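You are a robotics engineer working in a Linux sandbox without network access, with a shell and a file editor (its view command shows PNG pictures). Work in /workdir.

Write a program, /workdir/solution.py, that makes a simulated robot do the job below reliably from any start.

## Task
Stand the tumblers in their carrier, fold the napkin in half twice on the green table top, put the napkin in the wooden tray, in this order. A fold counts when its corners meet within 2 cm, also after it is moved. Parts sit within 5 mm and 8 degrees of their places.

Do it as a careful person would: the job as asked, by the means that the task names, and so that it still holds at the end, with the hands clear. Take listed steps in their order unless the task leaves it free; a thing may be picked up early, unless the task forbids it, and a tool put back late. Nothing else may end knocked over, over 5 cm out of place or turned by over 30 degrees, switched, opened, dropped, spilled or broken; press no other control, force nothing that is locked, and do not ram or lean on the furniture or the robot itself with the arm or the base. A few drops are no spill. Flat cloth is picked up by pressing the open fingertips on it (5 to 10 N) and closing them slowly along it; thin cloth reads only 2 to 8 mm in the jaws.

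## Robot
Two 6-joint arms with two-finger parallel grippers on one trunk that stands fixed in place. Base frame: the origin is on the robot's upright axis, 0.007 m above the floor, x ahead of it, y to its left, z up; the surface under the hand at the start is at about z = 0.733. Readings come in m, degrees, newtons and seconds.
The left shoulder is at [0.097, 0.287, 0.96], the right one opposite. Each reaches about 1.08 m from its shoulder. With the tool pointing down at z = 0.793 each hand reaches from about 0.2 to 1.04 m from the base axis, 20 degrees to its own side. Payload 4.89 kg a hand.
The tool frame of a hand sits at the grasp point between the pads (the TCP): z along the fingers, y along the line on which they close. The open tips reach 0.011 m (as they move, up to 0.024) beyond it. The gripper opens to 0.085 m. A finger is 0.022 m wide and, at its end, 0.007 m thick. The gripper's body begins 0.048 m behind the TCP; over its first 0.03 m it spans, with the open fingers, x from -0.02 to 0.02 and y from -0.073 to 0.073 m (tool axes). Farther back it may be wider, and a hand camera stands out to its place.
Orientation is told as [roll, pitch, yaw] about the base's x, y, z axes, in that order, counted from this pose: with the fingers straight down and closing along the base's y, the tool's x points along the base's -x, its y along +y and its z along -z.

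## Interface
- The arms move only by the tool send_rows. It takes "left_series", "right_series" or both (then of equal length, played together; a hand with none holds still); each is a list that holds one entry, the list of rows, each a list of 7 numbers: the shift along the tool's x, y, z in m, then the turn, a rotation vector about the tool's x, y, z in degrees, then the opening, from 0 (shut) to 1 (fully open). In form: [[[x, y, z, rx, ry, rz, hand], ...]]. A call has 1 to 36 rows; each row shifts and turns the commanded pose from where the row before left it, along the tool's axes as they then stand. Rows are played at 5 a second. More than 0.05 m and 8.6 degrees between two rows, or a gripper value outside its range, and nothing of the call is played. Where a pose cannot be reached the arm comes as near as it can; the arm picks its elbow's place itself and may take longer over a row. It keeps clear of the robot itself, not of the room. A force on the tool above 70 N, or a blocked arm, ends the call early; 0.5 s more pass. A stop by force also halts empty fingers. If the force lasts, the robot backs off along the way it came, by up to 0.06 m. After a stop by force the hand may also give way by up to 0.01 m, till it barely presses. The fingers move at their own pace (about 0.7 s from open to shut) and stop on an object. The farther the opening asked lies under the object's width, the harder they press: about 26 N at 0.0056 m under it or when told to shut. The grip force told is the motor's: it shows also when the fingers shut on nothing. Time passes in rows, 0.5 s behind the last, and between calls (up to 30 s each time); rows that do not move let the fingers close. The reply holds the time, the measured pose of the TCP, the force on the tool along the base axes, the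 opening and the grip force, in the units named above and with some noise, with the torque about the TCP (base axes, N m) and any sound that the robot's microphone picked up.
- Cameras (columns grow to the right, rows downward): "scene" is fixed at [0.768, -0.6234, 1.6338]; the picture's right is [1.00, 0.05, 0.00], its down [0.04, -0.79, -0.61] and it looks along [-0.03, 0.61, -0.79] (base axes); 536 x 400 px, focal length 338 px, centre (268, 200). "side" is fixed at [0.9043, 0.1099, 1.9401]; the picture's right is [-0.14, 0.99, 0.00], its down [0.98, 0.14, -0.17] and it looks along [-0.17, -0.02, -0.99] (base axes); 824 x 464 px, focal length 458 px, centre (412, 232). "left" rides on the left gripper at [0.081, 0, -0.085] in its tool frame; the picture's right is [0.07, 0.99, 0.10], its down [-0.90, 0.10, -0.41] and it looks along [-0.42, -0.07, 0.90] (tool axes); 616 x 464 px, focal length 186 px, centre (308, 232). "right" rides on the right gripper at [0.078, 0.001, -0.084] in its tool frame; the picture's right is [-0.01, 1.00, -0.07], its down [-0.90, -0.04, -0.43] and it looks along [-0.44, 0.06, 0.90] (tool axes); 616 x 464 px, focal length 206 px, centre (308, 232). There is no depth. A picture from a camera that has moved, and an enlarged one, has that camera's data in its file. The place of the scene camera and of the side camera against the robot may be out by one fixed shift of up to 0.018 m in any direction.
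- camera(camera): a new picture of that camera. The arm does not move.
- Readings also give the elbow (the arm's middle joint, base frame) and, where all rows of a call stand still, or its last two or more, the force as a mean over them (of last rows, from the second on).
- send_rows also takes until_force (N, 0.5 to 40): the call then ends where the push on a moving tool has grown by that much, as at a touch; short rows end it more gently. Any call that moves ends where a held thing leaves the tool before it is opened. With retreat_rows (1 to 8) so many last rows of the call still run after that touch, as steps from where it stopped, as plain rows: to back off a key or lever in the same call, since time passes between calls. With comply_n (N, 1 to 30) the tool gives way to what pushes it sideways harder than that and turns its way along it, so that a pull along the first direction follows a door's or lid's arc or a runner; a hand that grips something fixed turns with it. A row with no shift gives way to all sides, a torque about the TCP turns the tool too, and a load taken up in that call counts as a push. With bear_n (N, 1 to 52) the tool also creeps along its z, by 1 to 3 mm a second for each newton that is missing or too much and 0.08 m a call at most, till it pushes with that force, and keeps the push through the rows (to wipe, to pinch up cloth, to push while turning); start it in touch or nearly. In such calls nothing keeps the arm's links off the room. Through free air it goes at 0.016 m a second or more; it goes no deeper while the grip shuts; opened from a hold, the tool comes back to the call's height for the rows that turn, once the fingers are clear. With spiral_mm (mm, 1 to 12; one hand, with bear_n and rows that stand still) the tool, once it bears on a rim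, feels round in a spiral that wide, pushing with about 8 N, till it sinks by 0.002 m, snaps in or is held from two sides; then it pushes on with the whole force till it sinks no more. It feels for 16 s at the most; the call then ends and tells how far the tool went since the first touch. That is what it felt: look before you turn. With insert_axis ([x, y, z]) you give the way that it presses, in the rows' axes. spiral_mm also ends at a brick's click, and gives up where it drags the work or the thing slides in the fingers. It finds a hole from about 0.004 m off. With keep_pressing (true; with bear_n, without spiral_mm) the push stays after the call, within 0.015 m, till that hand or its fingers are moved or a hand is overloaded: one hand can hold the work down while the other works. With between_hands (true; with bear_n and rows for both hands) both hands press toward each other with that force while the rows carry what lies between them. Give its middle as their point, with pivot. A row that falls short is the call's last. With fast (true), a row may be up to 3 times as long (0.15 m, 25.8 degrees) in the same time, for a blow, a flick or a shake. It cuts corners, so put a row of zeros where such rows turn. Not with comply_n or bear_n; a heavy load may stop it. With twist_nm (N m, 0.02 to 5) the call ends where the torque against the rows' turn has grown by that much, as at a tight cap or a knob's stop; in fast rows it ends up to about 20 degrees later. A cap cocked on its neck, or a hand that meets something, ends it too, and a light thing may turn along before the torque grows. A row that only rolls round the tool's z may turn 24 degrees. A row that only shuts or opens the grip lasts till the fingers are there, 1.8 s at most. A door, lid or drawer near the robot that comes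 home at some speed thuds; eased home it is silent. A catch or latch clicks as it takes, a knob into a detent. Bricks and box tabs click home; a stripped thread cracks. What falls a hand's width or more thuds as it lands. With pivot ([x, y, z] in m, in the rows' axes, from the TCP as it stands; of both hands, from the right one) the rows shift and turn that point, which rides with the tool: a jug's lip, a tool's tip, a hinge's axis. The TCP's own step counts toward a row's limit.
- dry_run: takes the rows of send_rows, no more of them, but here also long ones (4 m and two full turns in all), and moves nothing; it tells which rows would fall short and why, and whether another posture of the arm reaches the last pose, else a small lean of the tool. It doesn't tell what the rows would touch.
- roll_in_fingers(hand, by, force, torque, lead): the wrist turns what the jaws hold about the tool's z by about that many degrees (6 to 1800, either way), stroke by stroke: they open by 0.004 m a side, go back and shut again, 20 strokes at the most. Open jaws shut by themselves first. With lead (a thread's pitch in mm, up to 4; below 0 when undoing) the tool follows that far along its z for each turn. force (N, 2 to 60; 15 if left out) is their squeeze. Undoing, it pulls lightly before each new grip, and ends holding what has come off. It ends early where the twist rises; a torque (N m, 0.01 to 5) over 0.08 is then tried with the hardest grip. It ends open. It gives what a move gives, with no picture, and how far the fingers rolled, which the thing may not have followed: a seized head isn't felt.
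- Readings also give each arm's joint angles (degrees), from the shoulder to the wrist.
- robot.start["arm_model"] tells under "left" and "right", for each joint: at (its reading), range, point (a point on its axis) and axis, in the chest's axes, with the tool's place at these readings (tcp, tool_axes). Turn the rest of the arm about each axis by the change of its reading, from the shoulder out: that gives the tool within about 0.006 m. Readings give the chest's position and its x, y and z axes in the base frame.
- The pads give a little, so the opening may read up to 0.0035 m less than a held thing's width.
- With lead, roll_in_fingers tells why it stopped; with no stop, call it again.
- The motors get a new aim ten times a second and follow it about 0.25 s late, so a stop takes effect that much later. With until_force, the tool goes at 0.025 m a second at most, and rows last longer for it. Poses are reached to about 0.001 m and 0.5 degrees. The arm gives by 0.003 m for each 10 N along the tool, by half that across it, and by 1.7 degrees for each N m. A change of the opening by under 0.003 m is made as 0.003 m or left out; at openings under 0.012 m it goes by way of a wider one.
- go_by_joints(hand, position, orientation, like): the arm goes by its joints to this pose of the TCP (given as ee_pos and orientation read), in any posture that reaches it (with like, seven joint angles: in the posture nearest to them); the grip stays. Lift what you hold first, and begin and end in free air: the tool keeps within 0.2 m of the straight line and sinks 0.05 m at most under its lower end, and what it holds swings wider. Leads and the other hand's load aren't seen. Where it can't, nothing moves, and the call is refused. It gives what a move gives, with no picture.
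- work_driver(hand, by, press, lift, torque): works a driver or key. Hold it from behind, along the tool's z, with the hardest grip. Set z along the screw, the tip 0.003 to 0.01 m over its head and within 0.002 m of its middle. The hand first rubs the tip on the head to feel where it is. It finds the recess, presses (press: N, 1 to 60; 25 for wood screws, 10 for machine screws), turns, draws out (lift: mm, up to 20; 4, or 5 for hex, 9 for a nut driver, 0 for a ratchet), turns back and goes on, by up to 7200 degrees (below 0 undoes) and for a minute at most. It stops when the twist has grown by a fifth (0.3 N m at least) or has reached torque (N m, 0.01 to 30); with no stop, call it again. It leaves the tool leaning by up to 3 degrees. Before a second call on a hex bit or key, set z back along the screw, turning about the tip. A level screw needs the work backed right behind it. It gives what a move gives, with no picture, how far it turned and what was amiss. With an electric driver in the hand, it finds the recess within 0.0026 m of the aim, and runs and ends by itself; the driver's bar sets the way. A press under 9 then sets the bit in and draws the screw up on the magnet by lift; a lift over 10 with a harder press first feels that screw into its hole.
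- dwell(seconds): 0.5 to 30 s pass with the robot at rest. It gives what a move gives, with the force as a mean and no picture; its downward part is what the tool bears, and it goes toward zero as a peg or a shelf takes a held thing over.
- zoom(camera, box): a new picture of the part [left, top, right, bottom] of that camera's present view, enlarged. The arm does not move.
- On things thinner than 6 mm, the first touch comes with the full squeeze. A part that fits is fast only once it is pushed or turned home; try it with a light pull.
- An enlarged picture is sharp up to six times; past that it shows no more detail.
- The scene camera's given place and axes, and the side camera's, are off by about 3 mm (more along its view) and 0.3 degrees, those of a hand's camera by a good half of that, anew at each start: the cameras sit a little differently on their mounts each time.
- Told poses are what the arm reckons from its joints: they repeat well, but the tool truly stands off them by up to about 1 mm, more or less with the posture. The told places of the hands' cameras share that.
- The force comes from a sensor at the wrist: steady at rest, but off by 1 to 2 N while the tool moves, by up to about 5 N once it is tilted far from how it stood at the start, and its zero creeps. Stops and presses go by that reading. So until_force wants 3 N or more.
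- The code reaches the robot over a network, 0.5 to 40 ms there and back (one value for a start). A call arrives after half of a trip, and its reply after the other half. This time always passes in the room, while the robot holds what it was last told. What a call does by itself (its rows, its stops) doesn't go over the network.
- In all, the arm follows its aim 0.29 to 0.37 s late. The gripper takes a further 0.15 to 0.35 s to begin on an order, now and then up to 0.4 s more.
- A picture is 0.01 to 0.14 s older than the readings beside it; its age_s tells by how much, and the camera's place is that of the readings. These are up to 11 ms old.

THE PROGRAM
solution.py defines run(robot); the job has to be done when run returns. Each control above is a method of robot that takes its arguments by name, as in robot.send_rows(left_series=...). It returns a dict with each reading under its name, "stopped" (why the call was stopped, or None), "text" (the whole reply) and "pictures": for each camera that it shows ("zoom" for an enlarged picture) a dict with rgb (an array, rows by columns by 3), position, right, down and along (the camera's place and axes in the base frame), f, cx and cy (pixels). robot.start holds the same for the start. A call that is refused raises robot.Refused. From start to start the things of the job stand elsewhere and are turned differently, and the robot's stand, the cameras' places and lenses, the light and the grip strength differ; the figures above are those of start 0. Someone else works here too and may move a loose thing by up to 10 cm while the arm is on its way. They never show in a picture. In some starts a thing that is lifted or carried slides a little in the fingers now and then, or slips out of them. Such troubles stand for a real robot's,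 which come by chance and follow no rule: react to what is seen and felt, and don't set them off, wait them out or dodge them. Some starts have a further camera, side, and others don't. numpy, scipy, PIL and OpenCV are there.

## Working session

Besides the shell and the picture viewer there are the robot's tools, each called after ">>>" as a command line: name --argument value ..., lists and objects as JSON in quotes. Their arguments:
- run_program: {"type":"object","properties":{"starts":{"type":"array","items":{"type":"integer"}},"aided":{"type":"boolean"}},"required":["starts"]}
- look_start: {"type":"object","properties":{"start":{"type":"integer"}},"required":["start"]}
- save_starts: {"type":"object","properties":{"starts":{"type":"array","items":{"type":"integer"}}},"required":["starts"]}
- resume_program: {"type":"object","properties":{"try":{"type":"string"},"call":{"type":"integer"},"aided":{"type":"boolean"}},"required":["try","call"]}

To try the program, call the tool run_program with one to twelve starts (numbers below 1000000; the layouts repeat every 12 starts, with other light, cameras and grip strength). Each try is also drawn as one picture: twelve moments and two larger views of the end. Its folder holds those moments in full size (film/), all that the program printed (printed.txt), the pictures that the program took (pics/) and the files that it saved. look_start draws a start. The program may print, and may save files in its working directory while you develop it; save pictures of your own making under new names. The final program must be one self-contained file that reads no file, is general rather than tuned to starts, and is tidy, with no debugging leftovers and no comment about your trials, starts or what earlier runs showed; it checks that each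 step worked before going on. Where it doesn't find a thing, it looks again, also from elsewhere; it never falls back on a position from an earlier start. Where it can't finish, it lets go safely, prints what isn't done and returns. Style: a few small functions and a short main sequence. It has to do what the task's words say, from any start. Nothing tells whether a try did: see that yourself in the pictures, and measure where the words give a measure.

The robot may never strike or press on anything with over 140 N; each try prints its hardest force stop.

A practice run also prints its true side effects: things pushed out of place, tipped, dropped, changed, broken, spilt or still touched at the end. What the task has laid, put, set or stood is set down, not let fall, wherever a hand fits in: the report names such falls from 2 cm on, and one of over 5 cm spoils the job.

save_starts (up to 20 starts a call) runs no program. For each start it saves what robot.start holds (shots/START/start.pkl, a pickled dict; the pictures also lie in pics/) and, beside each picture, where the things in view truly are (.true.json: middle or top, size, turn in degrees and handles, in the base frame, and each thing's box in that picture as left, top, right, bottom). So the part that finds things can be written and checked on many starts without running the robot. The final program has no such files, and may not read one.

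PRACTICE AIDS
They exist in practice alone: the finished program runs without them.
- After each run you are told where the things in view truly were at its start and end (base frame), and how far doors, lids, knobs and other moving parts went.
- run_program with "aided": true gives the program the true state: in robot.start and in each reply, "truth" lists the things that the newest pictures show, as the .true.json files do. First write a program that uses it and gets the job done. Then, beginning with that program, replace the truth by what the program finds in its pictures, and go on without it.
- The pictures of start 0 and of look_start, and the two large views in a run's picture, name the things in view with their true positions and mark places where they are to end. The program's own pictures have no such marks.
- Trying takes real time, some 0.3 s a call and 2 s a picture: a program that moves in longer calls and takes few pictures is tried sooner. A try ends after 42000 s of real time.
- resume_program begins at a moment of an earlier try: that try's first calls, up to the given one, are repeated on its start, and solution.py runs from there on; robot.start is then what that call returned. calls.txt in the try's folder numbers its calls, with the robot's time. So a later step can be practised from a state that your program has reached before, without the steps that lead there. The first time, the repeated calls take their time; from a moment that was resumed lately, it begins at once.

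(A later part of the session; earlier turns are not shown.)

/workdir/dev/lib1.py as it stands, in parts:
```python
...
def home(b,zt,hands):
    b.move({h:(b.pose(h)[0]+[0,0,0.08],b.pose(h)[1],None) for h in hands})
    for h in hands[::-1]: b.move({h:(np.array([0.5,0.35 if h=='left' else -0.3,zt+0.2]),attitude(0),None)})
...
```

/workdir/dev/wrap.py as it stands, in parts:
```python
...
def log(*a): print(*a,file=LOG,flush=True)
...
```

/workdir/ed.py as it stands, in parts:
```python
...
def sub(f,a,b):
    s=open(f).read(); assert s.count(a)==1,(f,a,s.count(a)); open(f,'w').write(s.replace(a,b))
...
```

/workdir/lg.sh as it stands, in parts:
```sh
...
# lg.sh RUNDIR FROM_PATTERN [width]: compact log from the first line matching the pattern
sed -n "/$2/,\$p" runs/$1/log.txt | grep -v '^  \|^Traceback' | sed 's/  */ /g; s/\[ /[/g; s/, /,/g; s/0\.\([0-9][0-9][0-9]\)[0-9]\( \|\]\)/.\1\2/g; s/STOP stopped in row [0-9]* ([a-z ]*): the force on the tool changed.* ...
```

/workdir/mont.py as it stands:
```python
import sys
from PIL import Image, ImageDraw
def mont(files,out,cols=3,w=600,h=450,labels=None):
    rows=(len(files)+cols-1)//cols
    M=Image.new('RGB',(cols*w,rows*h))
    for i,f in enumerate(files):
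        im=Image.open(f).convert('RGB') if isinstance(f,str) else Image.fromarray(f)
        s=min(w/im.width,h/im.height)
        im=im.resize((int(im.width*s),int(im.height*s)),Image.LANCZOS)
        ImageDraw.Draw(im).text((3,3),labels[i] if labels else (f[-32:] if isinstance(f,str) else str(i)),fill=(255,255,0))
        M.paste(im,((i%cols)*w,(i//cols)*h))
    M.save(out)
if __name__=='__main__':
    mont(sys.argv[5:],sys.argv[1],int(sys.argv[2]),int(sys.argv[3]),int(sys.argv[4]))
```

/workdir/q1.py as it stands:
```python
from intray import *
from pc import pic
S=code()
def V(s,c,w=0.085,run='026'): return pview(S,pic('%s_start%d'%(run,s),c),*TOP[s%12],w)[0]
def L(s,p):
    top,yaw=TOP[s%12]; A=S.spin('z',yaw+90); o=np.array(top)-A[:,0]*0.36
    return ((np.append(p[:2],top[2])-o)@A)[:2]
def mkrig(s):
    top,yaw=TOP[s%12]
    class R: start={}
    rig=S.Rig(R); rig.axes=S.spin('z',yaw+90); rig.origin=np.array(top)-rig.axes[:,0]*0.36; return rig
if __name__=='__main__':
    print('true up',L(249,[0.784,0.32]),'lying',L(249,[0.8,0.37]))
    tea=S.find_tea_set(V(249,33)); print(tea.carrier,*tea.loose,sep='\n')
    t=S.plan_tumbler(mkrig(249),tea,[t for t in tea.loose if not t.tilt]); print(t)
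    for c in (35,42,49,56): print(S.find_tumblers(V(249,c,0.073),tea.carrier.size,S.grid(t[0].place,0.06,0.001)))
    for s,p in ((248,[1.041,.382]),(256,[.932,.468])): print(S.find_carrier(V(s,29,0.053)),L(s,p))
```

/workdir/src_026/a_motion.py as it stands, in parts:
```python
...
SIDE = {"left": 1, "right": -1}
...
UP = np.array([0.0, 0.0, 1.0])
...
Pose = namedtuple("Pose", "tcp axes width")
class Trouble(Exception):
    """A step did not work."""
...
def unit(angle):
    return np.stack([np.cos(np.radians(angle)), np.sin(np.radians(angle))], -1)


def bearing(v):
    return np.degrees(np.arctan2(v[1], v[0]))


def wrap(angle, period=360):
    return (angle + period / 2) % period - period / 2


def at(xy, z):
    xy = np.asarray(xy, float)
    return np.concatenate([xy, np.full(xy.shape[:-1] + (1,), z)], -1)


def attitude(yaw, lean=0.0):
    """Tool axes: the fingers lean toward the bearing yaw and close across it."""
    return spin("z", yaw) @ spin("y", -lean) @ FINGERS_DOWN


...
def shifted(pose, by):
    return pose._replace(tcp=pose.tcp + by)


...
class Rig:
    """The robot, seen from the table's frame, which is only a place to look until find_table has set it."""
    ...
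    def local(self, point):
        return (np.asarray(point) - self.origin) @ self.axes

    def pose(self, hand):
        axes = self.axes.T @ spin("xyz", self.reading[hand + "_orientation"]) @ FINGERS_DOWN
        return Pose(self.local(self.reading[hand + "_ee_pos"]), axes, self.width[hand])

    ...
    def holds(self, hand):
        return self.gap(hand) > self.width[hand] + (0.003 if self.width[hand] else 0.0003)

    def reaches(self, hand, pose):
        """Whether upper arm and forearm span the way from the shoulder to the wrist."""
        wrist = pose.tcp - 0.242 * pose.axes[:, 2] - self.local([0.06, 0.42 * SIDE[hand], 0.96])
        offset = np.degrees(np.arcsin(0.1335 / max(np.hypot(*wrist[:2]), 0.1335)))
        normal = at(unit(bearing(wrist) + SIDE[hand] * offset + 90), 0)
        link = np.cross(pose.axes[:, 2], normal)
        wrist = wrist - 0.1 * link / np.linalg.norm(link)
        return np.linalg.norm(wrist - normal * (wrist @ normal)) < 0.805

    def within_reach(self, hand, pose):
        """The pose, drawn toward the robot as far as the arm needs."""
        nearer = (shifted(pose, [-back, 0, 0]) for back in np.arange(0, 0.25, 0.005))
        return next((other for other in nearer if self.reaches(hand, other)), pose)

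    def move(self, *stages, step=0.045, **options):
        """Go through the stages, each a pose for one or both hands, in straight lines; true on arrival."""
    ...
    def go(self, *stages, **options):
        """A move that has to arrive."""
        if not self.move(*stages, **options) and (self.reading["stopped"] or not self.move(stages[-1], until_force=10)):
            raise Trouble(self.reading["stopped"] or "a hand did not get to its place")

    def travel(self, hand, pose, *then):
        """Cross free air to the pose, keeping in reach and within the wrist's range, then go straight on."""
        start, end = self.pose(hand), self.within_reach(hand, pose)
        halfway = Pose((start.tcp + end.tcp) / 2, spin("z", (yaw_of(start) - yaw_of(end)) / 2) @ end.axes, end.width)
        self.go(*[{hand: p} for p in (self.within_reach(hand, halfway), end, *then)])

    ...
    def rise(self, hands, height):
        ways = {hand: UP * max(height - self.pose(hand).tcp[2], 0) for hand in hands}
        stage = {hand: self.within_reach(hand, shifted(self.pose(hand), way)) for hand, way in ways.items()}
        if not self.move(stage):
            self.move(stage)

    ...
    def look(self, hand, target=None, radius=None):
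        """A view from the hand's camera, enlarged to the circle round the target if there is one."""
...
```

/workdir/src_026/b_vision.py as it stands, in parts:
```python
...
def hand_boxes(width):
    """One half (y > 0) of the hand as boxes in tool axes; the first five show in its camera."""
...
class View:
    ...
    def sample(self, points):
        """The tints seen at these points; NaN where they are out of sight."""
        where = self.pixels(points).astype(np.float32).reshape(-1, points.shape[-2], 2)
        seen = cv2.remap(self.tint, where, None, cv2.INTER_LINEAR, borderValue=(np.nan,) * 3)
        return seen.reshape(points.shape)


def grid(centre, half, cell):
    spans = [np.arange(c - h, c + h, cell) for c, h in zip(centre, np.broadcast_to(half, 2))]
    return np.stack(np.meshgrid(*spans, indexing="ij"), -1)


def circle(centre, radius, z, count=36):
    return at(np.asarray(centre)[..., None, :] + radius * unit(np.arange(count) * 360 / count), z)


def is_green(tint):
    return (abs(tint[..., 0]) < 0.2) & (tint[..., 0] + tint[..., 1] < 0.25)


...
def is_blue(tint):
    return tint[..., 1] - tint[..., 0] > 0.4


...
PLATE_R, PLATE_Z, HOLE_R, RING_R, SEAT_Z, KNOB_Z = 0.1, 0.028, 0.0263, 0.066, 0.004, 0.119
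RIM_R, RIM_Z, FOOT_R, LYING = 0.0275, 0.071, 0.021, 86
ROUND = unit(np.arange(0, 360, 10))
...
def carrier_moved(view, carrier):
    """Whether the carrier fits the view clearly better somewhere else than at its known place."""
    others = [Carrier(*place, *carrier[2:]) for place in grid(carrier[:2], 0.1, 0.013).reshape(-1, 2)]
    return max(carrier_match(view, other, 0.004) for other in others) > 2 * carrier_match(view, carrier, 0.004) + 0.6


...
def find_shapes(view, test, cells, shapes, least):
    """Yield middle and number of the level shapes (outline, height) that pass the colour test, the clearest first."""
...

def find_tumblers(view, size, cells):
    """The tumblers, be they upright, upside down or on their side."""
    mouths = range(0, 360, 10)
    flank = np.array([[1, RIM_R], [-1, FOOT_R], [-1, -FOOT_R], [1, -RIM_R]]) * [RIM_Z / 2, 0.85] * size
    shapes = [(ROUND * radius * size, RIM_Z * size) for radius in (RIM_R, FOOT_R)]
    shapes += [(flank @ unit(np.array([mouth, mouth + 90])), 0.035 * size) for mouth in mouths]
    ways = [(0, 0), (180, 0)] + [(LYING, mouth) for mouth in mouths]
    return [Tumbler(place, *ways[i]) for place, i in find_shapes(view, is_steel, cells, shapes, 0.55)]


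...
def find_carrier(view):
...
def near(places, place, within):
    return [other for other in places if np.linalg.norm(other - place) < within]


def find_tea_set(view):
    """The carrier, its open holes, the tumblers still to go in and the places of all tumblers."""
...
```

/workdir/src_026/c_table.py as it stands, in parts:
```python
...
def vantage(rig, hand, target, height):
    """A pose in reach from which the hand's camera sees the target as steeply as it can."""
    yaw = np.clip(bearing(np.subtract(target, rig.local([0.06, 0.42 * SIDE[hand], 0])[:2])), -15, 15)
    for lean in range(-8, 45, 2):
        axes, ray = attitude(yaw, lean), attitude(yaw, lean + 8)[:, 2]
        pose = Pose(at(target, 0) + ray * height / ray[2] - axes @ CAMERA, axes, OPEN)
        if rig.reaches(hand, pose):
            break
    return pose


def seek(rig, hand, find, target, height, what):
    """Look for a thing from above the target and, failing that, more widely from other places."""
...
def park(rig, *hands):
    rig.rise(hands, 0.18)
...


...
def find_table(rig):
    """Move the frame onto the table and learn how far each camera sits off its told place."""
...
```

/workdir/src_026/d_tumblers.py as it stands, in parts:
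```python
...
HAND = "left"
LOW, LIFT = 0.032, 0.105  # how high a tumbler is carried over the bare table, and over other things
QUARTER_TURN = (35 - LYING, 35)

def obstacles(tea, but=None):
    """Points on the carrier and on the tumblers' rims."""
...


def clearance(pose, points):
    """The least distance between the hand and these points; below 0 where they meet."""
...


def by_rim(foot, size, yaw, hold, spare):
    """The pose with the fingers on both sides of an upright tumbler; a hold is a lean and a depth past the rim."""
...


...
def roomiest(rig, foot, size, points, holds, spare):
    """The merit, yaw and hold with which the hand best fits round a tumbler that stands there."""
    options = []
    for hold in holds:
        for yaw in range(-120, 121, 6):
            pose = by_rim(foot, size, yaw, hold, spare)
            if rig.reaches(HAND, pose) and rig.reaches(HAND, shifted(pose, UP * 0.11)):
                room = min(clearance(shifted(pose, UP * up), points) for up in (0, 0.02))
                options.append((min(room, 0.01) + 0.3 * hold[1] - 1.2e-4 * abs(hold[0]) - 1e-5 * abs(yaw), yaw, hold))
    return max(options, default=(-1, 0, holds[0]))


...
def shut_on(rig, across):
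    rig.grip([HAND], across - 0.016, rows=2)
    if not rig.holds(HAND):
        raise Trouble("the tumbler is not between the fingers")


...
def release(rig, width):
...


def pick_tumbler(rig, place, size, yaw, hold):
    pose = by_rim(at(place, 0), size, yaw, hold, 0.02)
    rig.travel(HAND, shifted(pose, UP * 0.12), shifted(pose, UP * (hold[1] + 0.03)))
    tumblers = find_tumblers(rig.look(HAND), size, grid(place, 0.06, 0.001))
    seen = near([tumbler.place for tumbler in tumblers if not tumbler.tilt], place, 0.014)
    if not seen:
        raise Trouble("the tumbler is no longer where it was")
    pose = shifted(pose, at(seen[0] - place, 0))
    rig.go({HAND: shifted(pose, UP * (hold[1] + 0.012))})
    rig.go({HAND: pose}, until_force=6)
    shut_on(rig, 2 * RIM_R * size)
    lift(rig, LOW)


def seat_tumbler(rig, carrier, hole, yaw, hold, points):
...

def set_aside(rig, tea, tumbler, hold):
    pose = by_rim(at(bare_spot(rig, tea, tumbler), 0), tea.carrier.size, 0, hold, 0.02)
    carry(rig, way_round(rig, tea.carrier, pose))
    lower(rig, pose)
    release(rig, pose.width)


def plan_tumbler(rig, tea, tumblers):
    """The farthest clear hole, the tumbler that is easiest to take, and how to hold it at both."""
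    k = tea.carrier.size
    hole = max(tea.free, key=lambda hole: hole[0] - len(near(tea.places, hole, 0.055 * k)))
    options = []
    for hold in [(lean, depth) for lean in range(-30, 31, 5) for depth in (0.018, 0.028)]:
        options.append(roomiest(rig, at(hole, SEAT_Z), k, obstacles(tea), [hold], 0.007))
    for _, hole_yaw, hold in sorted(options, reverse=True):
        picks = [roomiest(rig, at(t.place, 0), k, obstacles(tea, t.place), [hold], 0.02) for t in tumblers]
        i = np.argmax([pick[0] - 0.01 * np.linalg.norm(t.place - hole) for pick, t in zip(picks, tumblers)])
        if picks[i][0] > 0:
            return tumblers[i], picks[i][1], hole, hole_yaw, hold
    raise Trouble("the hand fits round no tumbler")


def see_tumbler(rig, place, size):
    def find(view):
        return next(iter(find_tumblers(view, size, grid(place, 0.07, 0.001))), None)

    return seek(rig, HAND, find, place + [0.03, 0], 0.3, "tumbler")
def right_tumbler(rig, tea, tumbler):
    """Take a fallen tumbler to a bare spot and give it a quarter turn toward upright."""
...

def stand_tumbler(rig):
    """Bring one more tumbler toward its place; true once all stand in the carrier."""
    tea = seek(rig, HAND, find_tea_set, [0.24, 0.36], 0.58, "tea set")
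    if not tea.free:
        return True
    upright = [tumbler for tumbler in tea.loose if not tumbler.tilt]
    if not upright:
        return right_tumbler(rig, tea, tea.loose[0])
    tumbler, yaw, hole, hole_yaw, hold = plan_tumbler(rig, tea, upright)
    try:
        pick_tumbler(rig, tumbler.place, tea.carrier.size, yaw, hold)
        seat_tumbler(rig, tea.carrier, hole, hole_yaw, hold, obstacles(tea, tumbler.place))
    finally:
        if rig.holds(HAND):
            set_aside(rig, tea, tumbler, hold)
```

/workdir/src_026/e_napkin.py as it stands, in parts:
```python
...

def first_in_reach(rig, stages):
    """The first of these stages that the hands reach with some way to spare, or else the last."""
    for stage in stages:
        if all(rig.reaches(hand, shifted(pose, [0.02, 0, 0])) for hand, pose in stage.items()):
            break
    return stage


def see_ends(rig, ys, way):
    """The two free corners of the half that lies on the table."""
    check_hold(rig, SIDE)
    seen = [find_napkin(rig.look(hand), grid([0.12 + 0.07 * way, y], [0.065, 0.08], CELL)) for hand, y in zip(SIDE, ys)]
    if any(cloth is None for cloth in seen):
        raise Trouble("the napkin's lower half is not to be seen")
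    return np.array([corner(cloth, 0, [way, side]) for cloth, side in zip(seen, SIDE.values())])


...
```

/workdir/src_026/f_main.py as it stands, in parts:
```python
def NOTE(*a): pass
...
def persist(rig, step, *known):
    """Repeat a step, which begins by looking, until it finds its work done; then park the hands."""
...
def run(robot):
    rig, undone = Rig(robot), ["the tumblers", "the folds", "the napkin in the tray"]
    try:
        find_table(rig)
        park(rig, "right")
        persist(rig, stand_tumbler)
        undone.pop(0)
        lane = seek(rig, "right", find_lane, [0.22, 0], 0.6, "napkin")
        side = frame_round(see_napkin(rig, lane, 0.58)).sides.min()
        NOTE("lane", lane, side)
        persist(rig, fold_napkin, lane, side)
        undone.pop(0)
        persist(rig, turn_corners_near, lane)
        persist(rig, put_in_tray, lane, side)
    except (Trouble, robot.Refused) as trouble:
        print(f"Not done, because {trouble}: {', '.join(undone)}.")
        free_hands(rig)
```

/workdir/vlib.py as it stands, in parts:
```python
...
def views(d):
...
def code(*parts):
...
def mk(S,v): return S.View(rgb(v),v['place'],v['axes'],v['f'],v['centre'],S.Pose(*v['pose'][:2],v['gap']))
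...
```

```bash
cd /workdir && python3 - <<'E'
from ed import sub, func
sub('src/a_motion.py','''    def reaches(self, hand, pose):
        """Whether upper arm and forearm span the way from the shoulder to the wrist."""
        wrist = pose.tcp - 0.242 * pose.axes[:, 2] - self.local([0.06, 0.42 * SIDE[hand], 0.96])
''','''    def shoulder(self, hand):
        return self.local([0.06, 0.42 * SIDE[hand], 0.96])

    def reaches(self, hand, pose):
        """Whether upper arm and forearm span the way from the shoulder to the wrist."""
        wrist = pose.tcp - 0.242 * pose.axes[:, 2] - self.shoulder(hand)
''')
sub('src/c_table.py','''bearing(np.subtract(target, rig.local([0.06, 0.42 * SIDE[hand], 0])[:2]))''','''bearing(target - rig.shoulder(hand)[:2])''')
sub('src/b_vision.py','''def find_tumblers(view, size, cells):''','''def find_rims(view, size, cells):
    return [place for place, _ in find_shapes(view, is_steel, cells, [(ROUND * RIM_R * size, RIM_Z * size)], 0.55)]


def find_tumblers(view, size, cells):''')
f='src/d_tumblers.py'
sub(f,'''QUARTER_TURN =''','''FILLING_REACH = 0.925  # from the shoulder to the farthest carrier that the hand can fill
QUARTER_TURN =''')
sub(f,'''    tumblers = find_tumblers(rig.look(HAND), size, grid(place, 0.06, 0.001))
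    seen = near([tumbler.place for tumbler in tumblers if not tumbler.tilt], place, 0.014)
''','''    seen = near(find_rims(rig.look(HAND), size, grid(place, 0.06, 0.001)), place, 0.014)
''')
sub(f,'''def set_aside(rig, tea, tumbler, hold):
''','''def set_aside(rig, tea, tumbler, hold):
    rig.rise([HAND], LIFT + RIM_Z)
    view = rig.look(HAND)
    if carrier_moved(view, tea.carrier):
        tea = tea._replace(carrier=find_carrier(view) or tea.carrier)
''')
sub(f,'''        return next(iter(find_tumblers(view, size, grid(place, 0.07, 0.001))), None)
''','''        tumblers = find_tumblers(view, size, grid(place, 0.07, 0.001))
        return min(tumblers, key=lambda tumbler: np.linalg.norm(tumbler.place - place), default=None)
''')
s=open(f).read()
s=s[:s.index('def stand_tumbler(rig):')]+'''def nearer_place(rig, tea):
    """The place within reach to which the carrier has the shortest free way."""
    shoulder, centre = rig.shoulder(HAND)[:2], np.array(tea.carrier[:2])
    places = shoulder + (FILLING_REACH - 0.035) * unit(bearing(centre - shoulder) + np.arange(-6, 7))
    tint = tea.view.sample(circle(np.linspace([centre], places, 4), 1.1 * PLATE_R * tea.carrier.size, 0))
    free = (is_green(tint) | is_blue(tint)).mean((0, 2))
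    return places[np.argmax(free - 0.1 * np.linalg.norm(places - centre, axis=1))]


def slide_carrier(rig, carrier, place):
    """Take the carrier by its knob and slide it to the place."""
    knobs = at([carrier[:2], place], (KNOB_Z - 0.01) * carrier.size)
    for lean in range(0, 46, 5):
        start, end = (Pose(knob, attitude(0, lean), 0.05) for knob in knobs)
        if all(rig.reaches(HAND, shifted(pose, UP * 0.09)) for pose in (start, end)):
            break
    rig.travel(HAND, shifted(start, UP * 0.09), shifted(start, UP * 0.045))
    rig.go({HAND: start}, until_force=6)
    shut_on(rig, 0.018)
    rig.go({HAND: end._replace(width=rig.width[HAND])}, until_force=15)
    release(rig, end.width)


def stand_tumbler(rig, tried, home):
    """Bring one more tumbler toward its place; true once all stand in the carrier.

    tried gathers where tumblers were reached for, home where a carrier stood that had to be drawn nearer.
    """
    tea = seek(rig, HAND, find_tea_set, [0.24, 0.36], 0.58, "tea set")
    centre = np.array(tea.carrier[:2])
    NOTE("tea", tea.carrier, len(tea.free), [t for t in tea.loose if t.tilt])
    if not tea.free:
        return not home or near(home, centre, 0.02) or slide_carrier(rig, tea.carrier, home[0])
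    if np.linalg.norm(centre - rig.shoulder(HAND)[:2]) > FILLING_REACH:
        home.append(centre)
        return slide_carrier(rig, tea.carrier, nearer_place(rig, tea))
    misses = [len(near(tried, tumbler.place, 0.01)) for tumbler in tea.loose]
    loose = [tumbler for tumbler, count in zip(tea.loose, misses) if count == min(misses)]
    upright = [tumbler for tumbler in loose if not tumbler.tilt]
    if not upright:
        tried.append(loose[0].place)
        return right_tumbler(rig, tea, loose[0])
    tumbler, yaw, hole, hole_yaw, hold = plan_tumbler(rig, tea, upright)
    tried.append(tumbler.place)
    try:
        pick_tumbler(rig, tumbler.place, tea.carrier.size, yaw, hold)
        seat_tumbler(rig, tea.carrier, hole, hole_yaw, hold, obstacles(tea, tumbler.place))
    finally:
        if rig.holds(HAND):
            set_aside(rig, tea, tumbler, hold)


'''
open(f,'w').write(s)
sub(f,'''raise Trouble("the tumbler is not between the fingers")''','''raise Trouble("the fingers shut on nothing")''')
sub('src/f_main.py','persist(rig, stand_tumbler)','persist(rig, stand_tumbler, [], [])')
E
cat > dev/t6.py <<'E'

# ---- experiment: vantages; push the carrier 10 cm away, then do the tumblers
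def _run(robot):
    rig=Rig(robot); find_table(rig); park(rig,'right')
    for offset, higher in (([0, 0], 0), ([0.08, -0.1], 0.05), ([-0.04, 0.12], 0.05)):
        p=vantage(rig,HAND,np.add([0.24,0.36],offset),0.58+higher)
        try: rig.travel(HAND,p)
        except Trouble as t: print('vantage',offset,p.tcp,rig.pose(HAND).tcp,t)
    tea=seek(rig, HAND, find_tea_set, [0.24, 0.36], 0.58, "tea set")
    slide_carrier(rig,tea.carrier,np.array(tea.carrier[:2])+0.1*unit(-15))
    persist(rig,stand_tumbler,[],[])
E
./build.sh dev/t6.py
python3 - <<'E'
from q1 import *
for c in (35,42): print(S.find_rims(V(249,c,0.073),0.96,S.grid([0.21,0.2241],0.06,0.001)))
tea=S.find_tea_set(V(248,39)); print(tea.carrier[:2],S.nearer_place(mkrig(248),tea))
E
```

```text
[array([0.209 , 0.2241])]
[array([0.209 , 0.2241])]
(np.float64(0.42672922642263206), np.float64(0.3674649399731895)) [0.3309 0.3621]
```

>>> run_program --starts '[245,246,249]' --aided true

```text
start 245: the program ran to its end; ended at 234 s after 143 calls; force stops 0; side effects: none; picture: runs/027_start245/film.png
truly, at the start (base frame, m): tumbler carrier middle [0.938, 0.168, 0.794], turned -67.0 degrees; steel tea tumbler middle [0.669, 0.13, 0.772], turned 163.0 degrees; steel tea tumbler middle [0.694, 0.471, 0.772], turned 13.0 degrees; steel tea tumbler middle [0.697, 0.291, 0.772], turned -92.0 degrees; steel tea tumbler middle [0.91, 0.381, 0.772], turned -127.0 degrees; steel tea tumbler middle [0.766, 0.174, 0.772], turned -95.0 degrees; steel tea tumbler middle [0.814, 0.369, 0.772], turned -83.0 degrees; napkin middle [0.791, -0.124, 0.741], its own corners [[0.645, 0.073, 0.739], [0.604, -0.278, 0.739], [0.959, -0.312, 0.746], [0.845, 0.016, 0.742]], 86% lying open; green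 table top top [0.92, -0.137, 0.738], turned -97.0 degrees; tea tray top [0.837, -0.527, 0.743], turned -74.0 degrees
truly, at the end (base frame, m): tumbler carrier middle [1.031, 0.131, 0.794], turned -70.0 degrees; steel tea tumbler middle [0.99, 0.083, 0.776], turned 175.0 degrees; steel tea tumbler middle [0.968, 0.141, 0.776], turned -60.0 degrees; steel tea tumbler middle [1.009, 0.19, 0.776], turned -104.0 degrees; steel tea tumbler middle [1.091, 0.121, 0.776], turned -152.0 degrees; steel tea tumbler middle [1.051, 0.073, 0.776], turned -25.0 degrees; steel tea tumbler middle [1.069, 0.178, 0.776], turned -149.0 degrees; napkin middle [0.791, -0.124, 0.741], its own corners [[0.645, 0.073, 0.739], [0.604, -0.278, 0.739], [0.959, -0.312, 0.746], [0.845, 0.016, 0.742]], 86% lying open; green table top top [0.92, -0.137, 0.738], turned -97.0 degrees; tea tray top [0.837, -0.527, 0.743], turned -74.0 degrees; wooden tray middle [0.837, -0.527, 0.749], turned -74.0 degrees

start 246: the program ran to its end; ended at 239 s after 143 calls; force stops 0; side effects: none; picture: runs/027_start246/film.png
truly, at the start (base frame, m): tumbler carrier middle [0.96, 0.389, 0.8], turned -152.0 degrees; steel tea tumbler middle [0.759, 0.203, 0.775], turned -69.0 degrees; steel tea tumbler middle [0.623, 0.185, 0.775], turned -136.0 degrees; steel tea tumbler middle [0.599, 0.406, 0.775], turned 142.0 degrees; steel tea tumbler middle [0.609, 0.305, 0.775], turned -80.0 degrees; steel tea tumbler middle [0.741, 0.301, 0.775], turned -28.0 degrees; steel tea tumbler middle [0.707, 0.477, 0.775], turned -39.0 degrees; napkin middle [0.836, -0.034, 0.737], its own corners [[0.642, 0.124, 0.737], [0.674, -0.226, 0.737], [1.03, -0.194, 0.737], [0.997, 0.157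, 0.737]], 99% lying open; green table top top [0.935, -0.022, 0.736], turned -87.0 degrees; tea tray top [0.842, -0.39, 0.741], turned -90.0 degrees; wooden tray middle [0.842, -0.39, 0.747], turned -90.0 degrees
truly, at the end (base frame, m): tumbler carrier middle [1.06, 0.369, 0.8], turned -160.0 degrees; steel tea tumbler middle [1.113, 0.324, 0.779], turned 49.0 degrees; steel tea tumbler middle [0.992, 0.345, 0.779], turned 176.0 degrees; steel tea tumbler middle [1.004, 0.415, 0.779], turned 141.0 degrees; steel tea tumbler middle [1.046, 0.299, 0.779], turned -57.0 degrees; steel tea tumbler middle [1.127, 0.395, 0.779], turned -101.0 degrees; steel tea tumbler middle [1.071, 0.44, 0.779], turned -88.0 degrees; napkin middle [0.836, -0.034, 0.737], its own corners [[0.642, 0.124, 0.737], [0.674, -0.226, 0.737], [1.03, -0.194, 0.737], [0.997, 0.157, 0.737]], 99% lying open; green table top top [0.935, -0.022, 0.736], turned -87.0 degrees; tea tray top [0.842, -0.39, 0.741], turned -90.0 degrees; wooden tray middle [0.842, -0.39, 0.747], turned -90.0 degrees

start 249: the program ran to its end; ended at 414 s after 240 calls; force stops 0; side effects: none; picture: runs/027_start249/film.png
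truly, at the start (base frame, m): tumbler carrier middle [0.967, 0.445, 0.803], turned -25.0 degrees; steel tea tumbler middle [0.643, 0.311, 0.781], turned 165.0 degrees; steel tea tumbler middle [0.606, 0.411, 0.781], turned 111.0 degrees; steel tea tumbler middle [0.602, 0.532, 0.781], turned -131.0 degrees; steel tea tumbler middle [0.785, 0.323, 0.781], turned -82.0 degrees; steel tea tumbler middle [0.666, 0.569, 0.781], turned -8.0 degrees; steel tea tumbler middle [0.778, 0.464, 0.781], turned -12.0 degrees; napkin middle [0.815, 0.099, 0.749], its own corners [[0.639, 0.258, 0.747], [0.666, -0.094, 0.747], [0.797, -0.003, 0.747], [0.995, 0.277, 0.76]], 82% lying open; green table top top [0.95, 0.105, 0.746], turned -86.0 degrees; tea tray top [0.809, -0.239, 0.751], turned -85.0 degrees
truly, at the end (base frame, m): tumbler carrier middle [1.068, 0.423, 0.803], turned -25.0 degrees; steel tea tumbler middle [1.012, 0.448, 0.784], turned -134.0 degrees; steel tea tumbler middle [1.074, 0.359, 0.784], turned 147.0 degrees; steel tea tumbler middle [1.064, 0.485, 0.784], turned -161.0 degrees; steel tea tumbler middle [1.125, 0.395, 0.784], turned -75.0 degrees; steel tea tumbler middle [1.122, 0.458, 0.784], turned 16.0 degrees; steel tea tumbler middle [1.018, 0.386, 0.784], turned -17.0 degrees; napkin middle [0.815, 0.099, 0.749], its own corners [[0.639, 0.258, 0.747], [0.666, -0.094, 0.747], [0.797, -0.003, 0.747], [0.995, 0.277, 0.76]], 82% lying open; green table top top [0.95, 0.105, 0.746], turned -86.0 degrees; tea tray top [0.809, -0.239, 0.751], turned -85.0 degrees; wooden tray middle [0.809, -0.239, 0.757], turned -85.0 degrees
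Looking again, because the tumbler did not go into its hole.
Looking again, because the tumbler did not go into its hole.
Looking again, because stopped in row 17 (left hand): the held thing left the tool; the commanded pose is now the measured one.
Looking again, because stopped in row 1 (left hand): the held thing left the tool; the commanded pose is now the measured one.
```

```bash
cd /workdir; grep -v "LOOK\|seek/travel\|free_hands\|release\|pick_tumbler l\|pick_tumbler/travel" runs/027_start249/log.txt | sed -n '14,200p' | sed 's/  */ /g; s/\[ /[/g; s/, /,/g; s/0\.\([0-9][0-9][0-9]\)[0-9]*/.\1/g; s/STOP stopped in row [0-9]* ([a-z ]*): the force on the tool changed.*/TOUCH/; s/ t[0-9.]* r[0-9.]* / /; s/persist\///; s/stand_tumbler\///; s/_tumbler//g; s/{.until_force.: [0-9]*}//' | cut -c1-150 | head -105
```

```text
#26 _run/slide_carrier  l [.404 .408 .104] F[0.2,-0.8,0.6] w.050 
#27 slide_carrier/shut_on/grip l [.404 .409 .104] F[-0.4,0.2,0.2] w.020 
#28 _run/slide_carrier  l [.501 .383 .104] F[-0.6,-0.7,-0.8] w.020 
NOTE tea Carrier(x=(.503),y=(.381),turn=(31.346626801575233),size=(.958)) 6 []
#34 slide_carrier/travel l [.502 .381 .148] F[-0.6,-0.8,0.7] w.050 
#35 slide_carrier  l [.502 .381 .104] F[-0.3,-0.1,0.7] w.050 
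#36 slide_carrier/shut_on/grip l [.502 .381 .104] F[-0.3,0.0,0.9] w.020 
#37 slide_carrier  l [.385 .390 .104 ] F[0.8,-1.3,0.4] w.020 
NOTE tea Carrier(x=(.384),y=(.388),turn=(31.029464610077362),size=(.965)) 6 []
#45 pick l [.211 .304 0.1 ] F[-0.2,-0.6,0.5] w.073 
#46 pick  l [.210 .304 .070] F[0.8,-0.3,0.5] w.073 
#47 pick/shut_on/grip l [.210 .304 .070] F[0.5,0.0,0.9] w.052 
#48 pick/lift/carry l [.210 .304 .101] F[0.1,-0.8,-0.6] w.052 
#49 seat/carry l [.439 .356 .178] F[0.5,-0.7,-0.4] w.052 
#51 seat/lower/carry l [.439 .357 .129] F[0.2,0.1,-0.3] w.052 
#52 seat/lower  l [.439 .357 .079] F[0.1,0.4,1.3] w.052 TOUCH
NOTE tea Carrier(x=(.386),y=(.387),turn=(31.02963111619193),size=(.962)) 5 []
#60 pick l [.218 .444 .100] F[-0.4,-0.1,0.0] w.073 
#61 pick  l [.217 .444 .060] F[-0.1,-0.1,0.6] w.072 
#62 pick/shut_on/grip l [.217 .444 .060] F[-0.1,-0.3,1.1] w.052 
#63 pick/lift/carry l [.217 .444 .092 ] F[0.2,-0.3,-0.9] w.052 
#64 seat/carry l [.442 .419 .170] F[0.4,0.3,-0.3] w.052 
#66 seat/lower/carry l [.442 .419 .119] F[0.0,-0.2,-0.2] w.052 
#67 seat/lower  l [.442 .420 .085] F[-0.5,0.4,-0.4] w.052 TOUCH
#68 set_aside/rise l [.442 .420 .175] F[0.2,-0.1,-0.2] w.052 
#70 set_aside/carry l [.133 .698 .165] F[0.0,-0.1,-0.6] w.052 
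#71 set_aside/lower/carry l [.132 .697 .115] F[0.2,-0.7,-0.3] w.052 
#72 set_aside/lower  l [.132 .697 .060] F[0.3,0.1,0.7] w.052 TOUCH
NOTE TROUBLE the tumbler did not go into its hole
NOTE tea Carrier(x=(.386),y=(.386),turn=(3.397),size=(.959)) 5 []
#82 pick l [.113 .557 .099] F[0.1,0.3,0.2] w.073 
#83 pick  l [.114 .557 .060] F[0.4,-0.4,0.5] w.073 
#84 pick/shut_on/grip l [.114 .557 .060] F[-0.1,-0.3,0.5] w.052 
#85 pick/lift/carry l [.114 .557 .092] F[-0.1,-0.2,-0.7] w.052 
#86 seat/carry l [.441 .417 .169] F[0.4,-0.3,-0.6] w.052 
#88 seat/lower/carry l [.443 .417 .119] F[0.1,0.1,-0.4] w.052 
#89 seat/lower  l [.443 .418 .086] F[-0.1,0.6,0.7] w.052 TOUCH
#90 set_aside/rise l [.443 .417 .175] F[-0.6,-0.3,-0.7] w.052 
#92 set_aside/carry l [.092 .457 .166] F[-0.2,0.1,-0.6] w.052 
#93 set_aside/lower/carry l [.092 .456 .115] F[0.0,-0.3,-0.3] w.052 
#94 set_aside/lower  l [.092 .456 .060] F[-0.1,-0.6,1.0] w.052 TOUCH
NOTE TROUBLE the tumbler did not go into its hole
NOTE tea Carrier(x=(.386),y=(.386),turn=(3.914),size=(.961)) 5 []
#104 pick l [.070 .303 .099] F[-1.0,-0.5,-0.4] w.072 
#105 pick  l [.071 .301 .061] F[-0.2,-0.4,0.1] w.072 
#106 pick/shut_on/grip l [.071 .301 .061] F[-0.4,-0.5,0.6] w.052 
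#107 pick/lift/carry l [.071 .301 .092] F[0.1,0.0,-0.9] w.052 
#108 seat/carry l [.259 .560 .169] F[-0.2,-0.5,-0.2] w.037 STOP stopped in row 17 (left hand): the held thing left the tool; the commanded pose is now
NOTE TROUBLE stopped in row 17 (left hand): the held thing left the tool; the commanded pose is now the measured one
NOTE tea Carrier(x=(.385),y=(.386),turn=(3.249),size=(.960)) 5 [Tumbler(place=([0.32 ,.588]),tilt=86,mouth=20)]
#116 pick l [.089 .456 .100] F[-0.1,-0.2,0.3] w.073 
#117 pick  l [.089 .457 .070] F[-0.3,0.0,0.3] w.073 
#118 pick/shut_on/grip l [.089 .457 .070] F[-0.3,0.1,1.0] w.052 
#119 pick/lift/carry l [.089 .457 .101] F[-0.2,-0.8,-0.8] w.052 
#120 seat/carry l [.439 .417 .179] F[-0.3,-0.1,-0.6] w.052 
#122 seat/lower/carry l [.440 .418 .128] F[0.4,-0.5,-0.2] w.052 
#123 seat/lower  l [.441 .418 .074] F[-0.3,-0.5,0.9] w.052 TOUCH
NOTE tea Carrier(x=(.386),y=(.385),turn=(29.938570407269665),size=(.961)) 4 [Tumbler(place=([0.32 ,.589]),tilt=86,mouth=20)]
#131 pick l [.045 .525 .100] F[0.4,-0.2,0.6] w.073 
#132 pick  l [.046 .527 .060] F[0.4,0.1,-0.1] w.073 
#133 pick/shut_on/grip l [.046 .527 .060] F[0.2,0.1,0.8] w.052 
#134 pick/lift/carry l [.046 .527 .091] F[0.0,-0.2,-1.1] w.052 
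#135 seat/carry l [.387 .449 .168] F[0.0,0.4,-0.6] w.051 
#137 seat/lower/carry l [.387 .448 .119] F[-0.1,0.5,0.1] w.051 
#138 seat/lower  l [.387 .448 .063] F[0.4,0.3,1.4] w.051 TOUCH
NOTE tea Carrier(x=(.387),y=(.385),turn=(29.626317818108564),size=(.960)) 3 [Tumbler(place=([0.32 ,.589]),tilt=86,mouth=20)]
#146 pick l [.041 .405 .100] F[0.1,0.0,0.3] w.073 
#147 pick  l [.040 .404 .060] F[0.0,0.0,-0.3] w.073 
#148 pick/shut_on/grip l [.040 .404 .060] F[0.0,0.1,0.4] w.051 
#149 pick/lift/carry l [.040 .405 .091] F[0.0,-0.1,-1.0] w.051 
#150 seat/carry l [.387 .321 .169] F[-0.4,-0.5,-0.8] w.051 
#152 seat/lower/carry l [.387 .322 .119] F[-0.1,-0.1,-0.7] w.051 
#153 seat/lower  l [.387 .322 .064 ] F[0.3,0.5,0.8] w.051 TOUCH
NOTE tea Carrier(x=(.387),y=(.383),turn=(3.144),size=(.962)) 2 [Tumbler(place=([0.32 ,.588]),tilt=86,mouth=20)]
#161 pick l [.131 .697 .100] F[-0.2,0.5,-0.1] w.073 
#162 pick  l [.131 .696 .059] F[0.4,0.2,-0.2] w.073 
#163 pick/shut_on/grip l [.131 .696 0.06 ] F[0.0,0.7,0.8] w.052 
#164 pick/lift/carry l [.131 .696 .091] F[-0.1,0.1,-1.2] w.052 
#165 seat/carry l [.331 .352 .169] F[-0.4,-0.1,-0.6] w.052 
#167 seat/lower/carry l [.333 .352 .119 ] F[-0.2,0.0,-0.5] w.052 
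#168 seat/lower  l [.333 .353 .063] F[0.2,0.4,0.5] w.052 TOUCH
NOTE tea Carrier(x=(.387),y=(.383),turn=(3.101),size=(.965)) 1 [Tumbler(place=([.322 ,.589]),tilt=86,mouth=20)]
#177 right/travel l [.317 .589 .113] F[0.1,0.0,0.2] w.075 
#178 right  l [.317 .589 .034] F[0.3,0.3,0.0] w.075 
#179 right/shut_on/grip l [.317 .589 .034] F[0.3,0.1,-0.1] w.048 
#180 right/lift/carry l [.317 .589 .139] F[-0.2,-0.1,-0.7] w.048 
#181 right/carry l [0.11 .514 .139] F[-0.2,-0.1,-1.0] w.048 
#182 right/lower/carry l [.110 .514 .089] F[-0.1,0.1,-0.6] w.048 
#183 right/lower  l [.109 .514 .037] F[-0.3,0.4,-0.4] w.047 TOUCH
#184 right/grip l [.109 .513 .038] F[-0.4,0.2,-0.2] w.075 
#185 right l [.118 .513 .030] F[-1.4,1.3,0.6] w.075 
#186 right/shut_on/grip l [.118 .514 .030] F[-1.4,1.5,0.8] w.049 
#187 right/rise l [.118 .514 .074] F[-1.8,1.2,-0.2] w.040 
#188 right/lower/carry l [.118 .514 .074] F[-1.7,1.2,-0.4] w.024 STOP stopped in row 1 (left hand): the held thing left the tool; the commanded pose i
NOTE TROUBLE stopped in row 1 (left hand): the held thing left the tool; the commanded pose is now the measured one
NOTE tea Carrier(x=(.387),y=(.383),turn=(29.983270910394843),size=(.963)) 1 [Tumbler(place=([.144 ,.509]),tilt=86,mouth=0)]
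#197 right/travel l [.144 .511 .113] F[0.1,0.1,-0.4] w.074 
#198 right  l [.145 .511 .033] F[0.2,0.4,-0.1] w.074 
#199 right/shut_on/grip l [.145 .511 .034] F[0.2,0.2,0.4] w.049 
#200 right/lift/carry l [.145 .511 .139] F[0.1,-0.3,-0.9] w.049 
#201 right/carry l [.149 .633 .139] F[-0.1,0.2,-1.2] w.049 
#202 right/lower/carry l [.150 .632 .089 ] F[0.1,0.3,-1.0] w.049 
#203 right/lower  l [.149 .632 .034 ] F[0.2,0.6,0.0] w.049 TOUCH
#204 right/grip l [0.15 .632 .034 ] F[0.1,0.5,-0.5] w.074 
#205 right l [.158 .633 .031 ] F[-1.6,0.7,0.2] w.074 
```

```bash
cd /workdir && cat > q3.py <<'E'
from vlib import *
S=code(); V=views('runs/027_start249')
def rigof(v):
    class R: start={}
    rig=S.Rig(R); rig.axes=v['frame']; rig.origin=v['origin']; return rig
def boxes(pose,points):
    b,p=S.hand_boxes(pose.width)[:,None],(points-pose.tcp)@pose.axes; p[:,1]=abs(p[:,1])
    out=np.maximum(b[:,:,0]-p,p-b[:,:,1]); return ((np.linalg.norm(np.maximum(out,0),axis=2)+np.minimum(out.max(2),0)).min(1)*1e3).round()
if __name__=='__main__':
  for v in V:
    if v['zoom'] and v['who'][-2]=='stand_tumbler' and 40<v['n']<130:
        tea=S.find_tea_set(mk(S,v)); rig=rigof(v); t,yaw,hole,hy,hold=S.plan_tumbler(rig,tea,[t for t in tea.loose if not t.tilt])
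        c=v['truth']['tumbler carrier'][0]; k=tea.carrier.size
        print(v['n'],'err',((np.array(tea.carrier[:2])-c['centre'][:2])*1e3).round(1),'turn',round(S.wrap(tea.carrier.turn-c['yaw'],60),1),'size',c['size'],round(k,3),'hole',hole,'yaw',hy,hold,[ (x['centre'].round(3),x.get('tilt')) for x in v['truth']['steel tea tumbler'] if np.linalg.norm(x['centre'][:2]-c['centre'][:2])<0.09])
        P=S.obstacles(tea); pose=S.by_rim(S.at(hole,S.SEAT_Z),k,hy,hold,0)
        for up in (0,0.021): print('   up',up,'knob',boxes(S.shifted(pose,S.UP*up),P[36:60]),'rims',boxes(S.shifted(pose,S.UP*up),P[60:]))
E
python3 q3.py | sed 's/array//g; s/  */ /g'; python3 mont.py v/a.png 3 420 316 runs/027_start249/v065.png runs/027_start249/v069.png runs/027_start249/v087.png runs/027_start249/v091.png runs/027_start249/v121.png runs/027_start249/v057.png
```

```text
42 err [ 0.9 -2.1] turn -0.5 size [0.19, 0.19, 0.113] 0.965 hole [0.44 0.3574] yaw 6 (15, 0.018) []
 up 0 knob [25. 25. 9. 15. 9. 7. 30.] rims [185. 182. 173. 174. 164. 90. 146.]
 up 0.021 knob [26. 26. 15. 21. 24. 27. 51.] rims [188. 186. 178. 179. 171. 99. 157.]
57 err [ 0.9 -1.9] turn 0.5 size [0.19, 0.19, 0.113] 0.962 hole [0.4406 0.4201] yaw -18 (15, 0.028) [(([0.44 , 0.358, 0.038]), 0)]
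 up 0 knob [23. 21. 5. 6. -0. -0. 23.] rims [ 4. -2. 13. 11. 39. 54. 76.]
 up 0.021 knob [21. 18. 7. 11. 12. 20. 43.] rims [ 1. 17. 33. 32. 59. 74. 96.]
79 err [ 1.3 -1.6] turn -0.2 size [0.19, 0.19, 0.113] 0.959 hole [0.4411 0.4186] yaw -18 (15, 0.028) [(([0.44 , 0.356, 0.038]), 0)]
 up 0 knob [23. 21. 5. 6. 0. -0. 23.] rims [ 2. -2. 12. 11. 39. 53. 76.]
 up 0.021 knob [21. 18. 7. 11. 12. 20. 43.] rims [ 1. 17. 32. 31. 59. 74. 96.]
101 err [ 1. -1.7] turn 0.3 size [0.19, 0.19, 0.113] 0.962 hole [0.4406 0.4192] yaw -18 (15, 0.028) [(([0.44 , 0.356, 0.038]), 0)]
 up 0 knob [23. 21. 5. 6. -0. -0. 23.] rims [ 4. -2. 12. 11. 39. 54. 76.]
 up 0.021 knob [21. 18. 7. 11. 12. 20. 43.] rims [ 1. 17. 33. 32. 59. 74. 96.]
113 err [ 0.7 -1.9] turn -0.3 size [0.19, 0.19, 0.113] 0.961 hole [0.4406 0.4183] yaw 24 (15, 0.018) [(([0.44 , 0.356, 0.038]), 0)]
 up 0 knob [40. 40. 21. 31. 20. 4. 30.] rims [ 3. 4. 16. 18. 43. 51. 74.]
 up 0.021 knob [40. 40. 26. 36. 30. 25. 51.] rims [ 5. 24. 36. 39. 64. 72. 95.]
128 err [ 0.6 -1.5] turn 0.4 size [0.19, 0.19, 0.113] 0.961 hole [0.3868 0.449 ] yaw -36 (5, 0.028) [(([0.44 , 0.355, 0.038]), 0), (([0.442, 0.418, 0.038]), 0)]
 up 0 knob [24. 19. 13. 14. 10. 34. 37.] rims [33. 33. 26. 34. 48. 45. 81.]
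 up 0.021 knob [21. 17. 13. 14. 23. 45. 58.] rims [ 31. 38. 41. 47. 67. 66. 101.]
```

View /workdir/v/a.png

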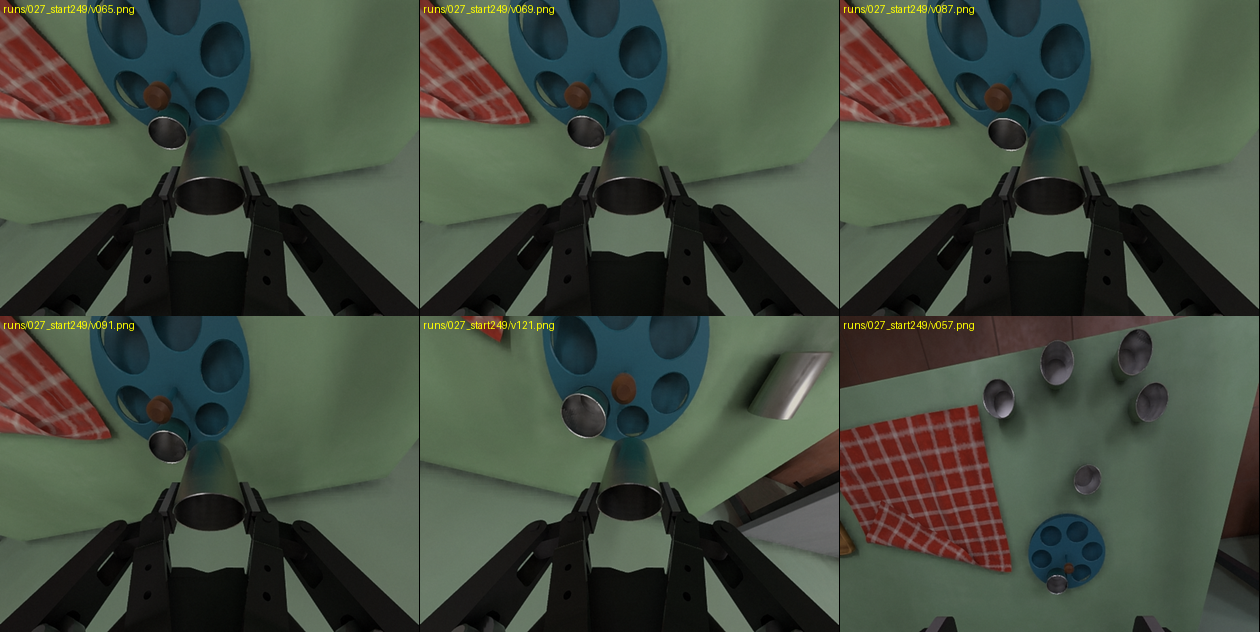

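```bash
cd /workdir && python3 - <<'E'
from ed import sub, func
f='src/d_tumblers.py'
sub(f,'''                room = min(clearance(shifted(pose, UP * up), points) for up in (0, 0.02))
                options.append((min(room, 0.01) + 0.3 * hold[1] - 1.2e-4 * abs(hold[0]) - 1e-5 * abs(yaw), yaw, hold))
''','''                room = min(clearance(shifted(pose, UP * up), points) for up in (0, 0.02))
                ease = 0.3 * hold[1] - 1.2e-4 * abs(hold[0]) - 1e-5 * abs(yaw)
                options.append((min(3 * room, room, 0.01) + ease, yaw, hold))
''')
sub(f,'if picks[i][0] > 0:','if picks[i][0] > -0.01:')
sub(f,'''def stand_tumbler(rig, tried, home):
    """Bring one more tumbler toward its place; true once all stand in the carrier.

    tried gathers where tumblers were reached for, home where a carrier stood that had to be drawn nearer.
    """
''','''def stand_tumbler(rig, tried):
    """Bring one more tumbler, from a least tried place, toward its hole; true once all stand in the carrier."""
''')
sub(f,'''    centre = np.array(tea.carrier[:2])
    NOTE(''','''    NOTE(''')
sub(f,'''        return not home or near(home, centre, 0.02) or slide_carrier(rig, tea.carrier, home[0])
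    if np.linalg.norm(centre - rig.shoulder(HAND)[:2]) > FILLING_REACH:
        home.append(centre)
''','''        return True
    if not near([tea.carrier[:2]], rig.shoulder(HAND)[:2], FILLING_REACH):
''')
sub(f,'''    knobs = at([carrier[:2], place], (KNOB_Z - 0.01) * carrier.size)
    for lean in range(0, 46, 5):
        start, end = (Pose(knob, attitude(0, lean), 0.05) for knob in knobs)
        if all(rig.reaches(HAND, shifted(pose, UP * 0.09)) for pose in (start, end)):
            break
    rig.travel(HAND, shifted(start, UP * 0.09), shifted(start, UP * 0.045))
    rig.go({HAND: start}, until_force=6)
    shut_on(rig, 0.018)
    rig.go({HAND: end._replace(width=rig.width[HAND])}, until_force=15)
    release(rig, end.width)
''','''    above = at(carrier[:2], KNOB_Z * carrier.size + 0.08)
    pose = first_in_reach(rig, [{HAND: Pose(above, attitude(0, lean), 0.05)} for lean in range(0, 36, 5)])[HAND]
    rig.travel(HAND, pose, shifted(pose, UP * -0.045))
    rig.go({HAND: shifted(pose, UP * -0.09)}, until_force=6)
    shut_on(rig, 0.018)
    rig.go({HAND: shifted(rig.pose(HAND), at(place - carrier[:2], 0))}, until_force=15)
    release(rig, pose.width)
''')
s=open('src/e_napkin.py').read()
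fir=s[s.index('def first_in_reach'):s.index('def see_ends')]
open('src/e_napkin.py','w').write(s.replace(fir,''))
s=open('src/a_motion.py').read().rstrip()+'\n\n\n'+fir
open('src/a_motion.py','w').write(s)
E
cat > dev/t7.py <<'E'

# ---- experiment: tumblers only, fingers opened on purpose during some carries
_carry=carry; COUNT=[0]; RNG=[]
def carry(rig, way, step=0.03):
    if len(way)>3 and sys._getframe(1).f_code.co_name=='seat_tumbler':
        COUNT[0]+=1; g=RNG[0]
        if COUNT[0] in RNG[1]:
            i=int(g.integers(2,len(way)-1)); tilt=Rotation.from_rotvec(at(unit(g.uniform(0,360)),0)*g.uniform(10,30),degrees=True).as_matrix()
            log('MADE SLIP',i,len(way),way[i].tcp)
            w=way[:i-1]+[way[i-1]._replace(axes=tilt@way[i-1].axes),way[i]._replace(axes=tilt@way[i].axes,width=0.07),way[i+1]._replace(axes=tilt@way[i+1].axes,width=0.07)]
            rig.move(*[{HAND:rig.within_reach(HAND,p)} for p in w],step=step)
            raise Trouble('made')
    _carry(rig,way,step)
def print(*a,file=None,flush=False,_p=print):
    if file or 'because made' not in str(a): _p(*[str(x)[:70] if not file else x for x in a],file=file,flush=True)
def _run(robot):
    g=np.random.default_rng(int(robot.start['pictures']['left']['f']*1000)); RNG[:]=[g,set(g.choice(np.arange(1,8),3,replace=False))]
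    rig=Rig(robot); find_table(rig); park(rig,'right'); persist(rig,stand_tumbler,[])
E
./build.sh dev/t7.py; tail -22 src/a_motion.py
```

```text
        place = self.local(shot["position"]) - pose.axes @ self.camera_error[hand]
        axes = np.array([shot["right"], shot["down"], shot["along"]]) @ self.axes
        return View(shot["rgb"], place, axes, shot["f"], [shot["cx"], shot["cy"]], pose)

    def look(self, hand, target=None, radius=None):
        """A view from the hand's camera, enlarged to the circle round the target if there is one."""
        whole = self.view(hand, self.robot.camera(camera=hand)["pictures"][hand])
        if target is None:
            return whole
        seen = whole.pixels(circle(target, radius, 0.02)).clip(0, whole.tint.shape[1::-1])
        box = [int(edge) for edge in (*seen.min(0), *seen.max(0))]
        return self.view(hand, self.robot.zoom(camera=hand, box=box)["pictures"]["zoom"])


def first_in_reach(rig, stages):
    """The first of these stages that the hands reach with some way to spare, or else the last."""
    for stage in stages:
        if all(rig.reaches(hand, shifted(pose, [0.02, 0, 0])) for hand, pose in stage.items()):
            break
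    return stage
```

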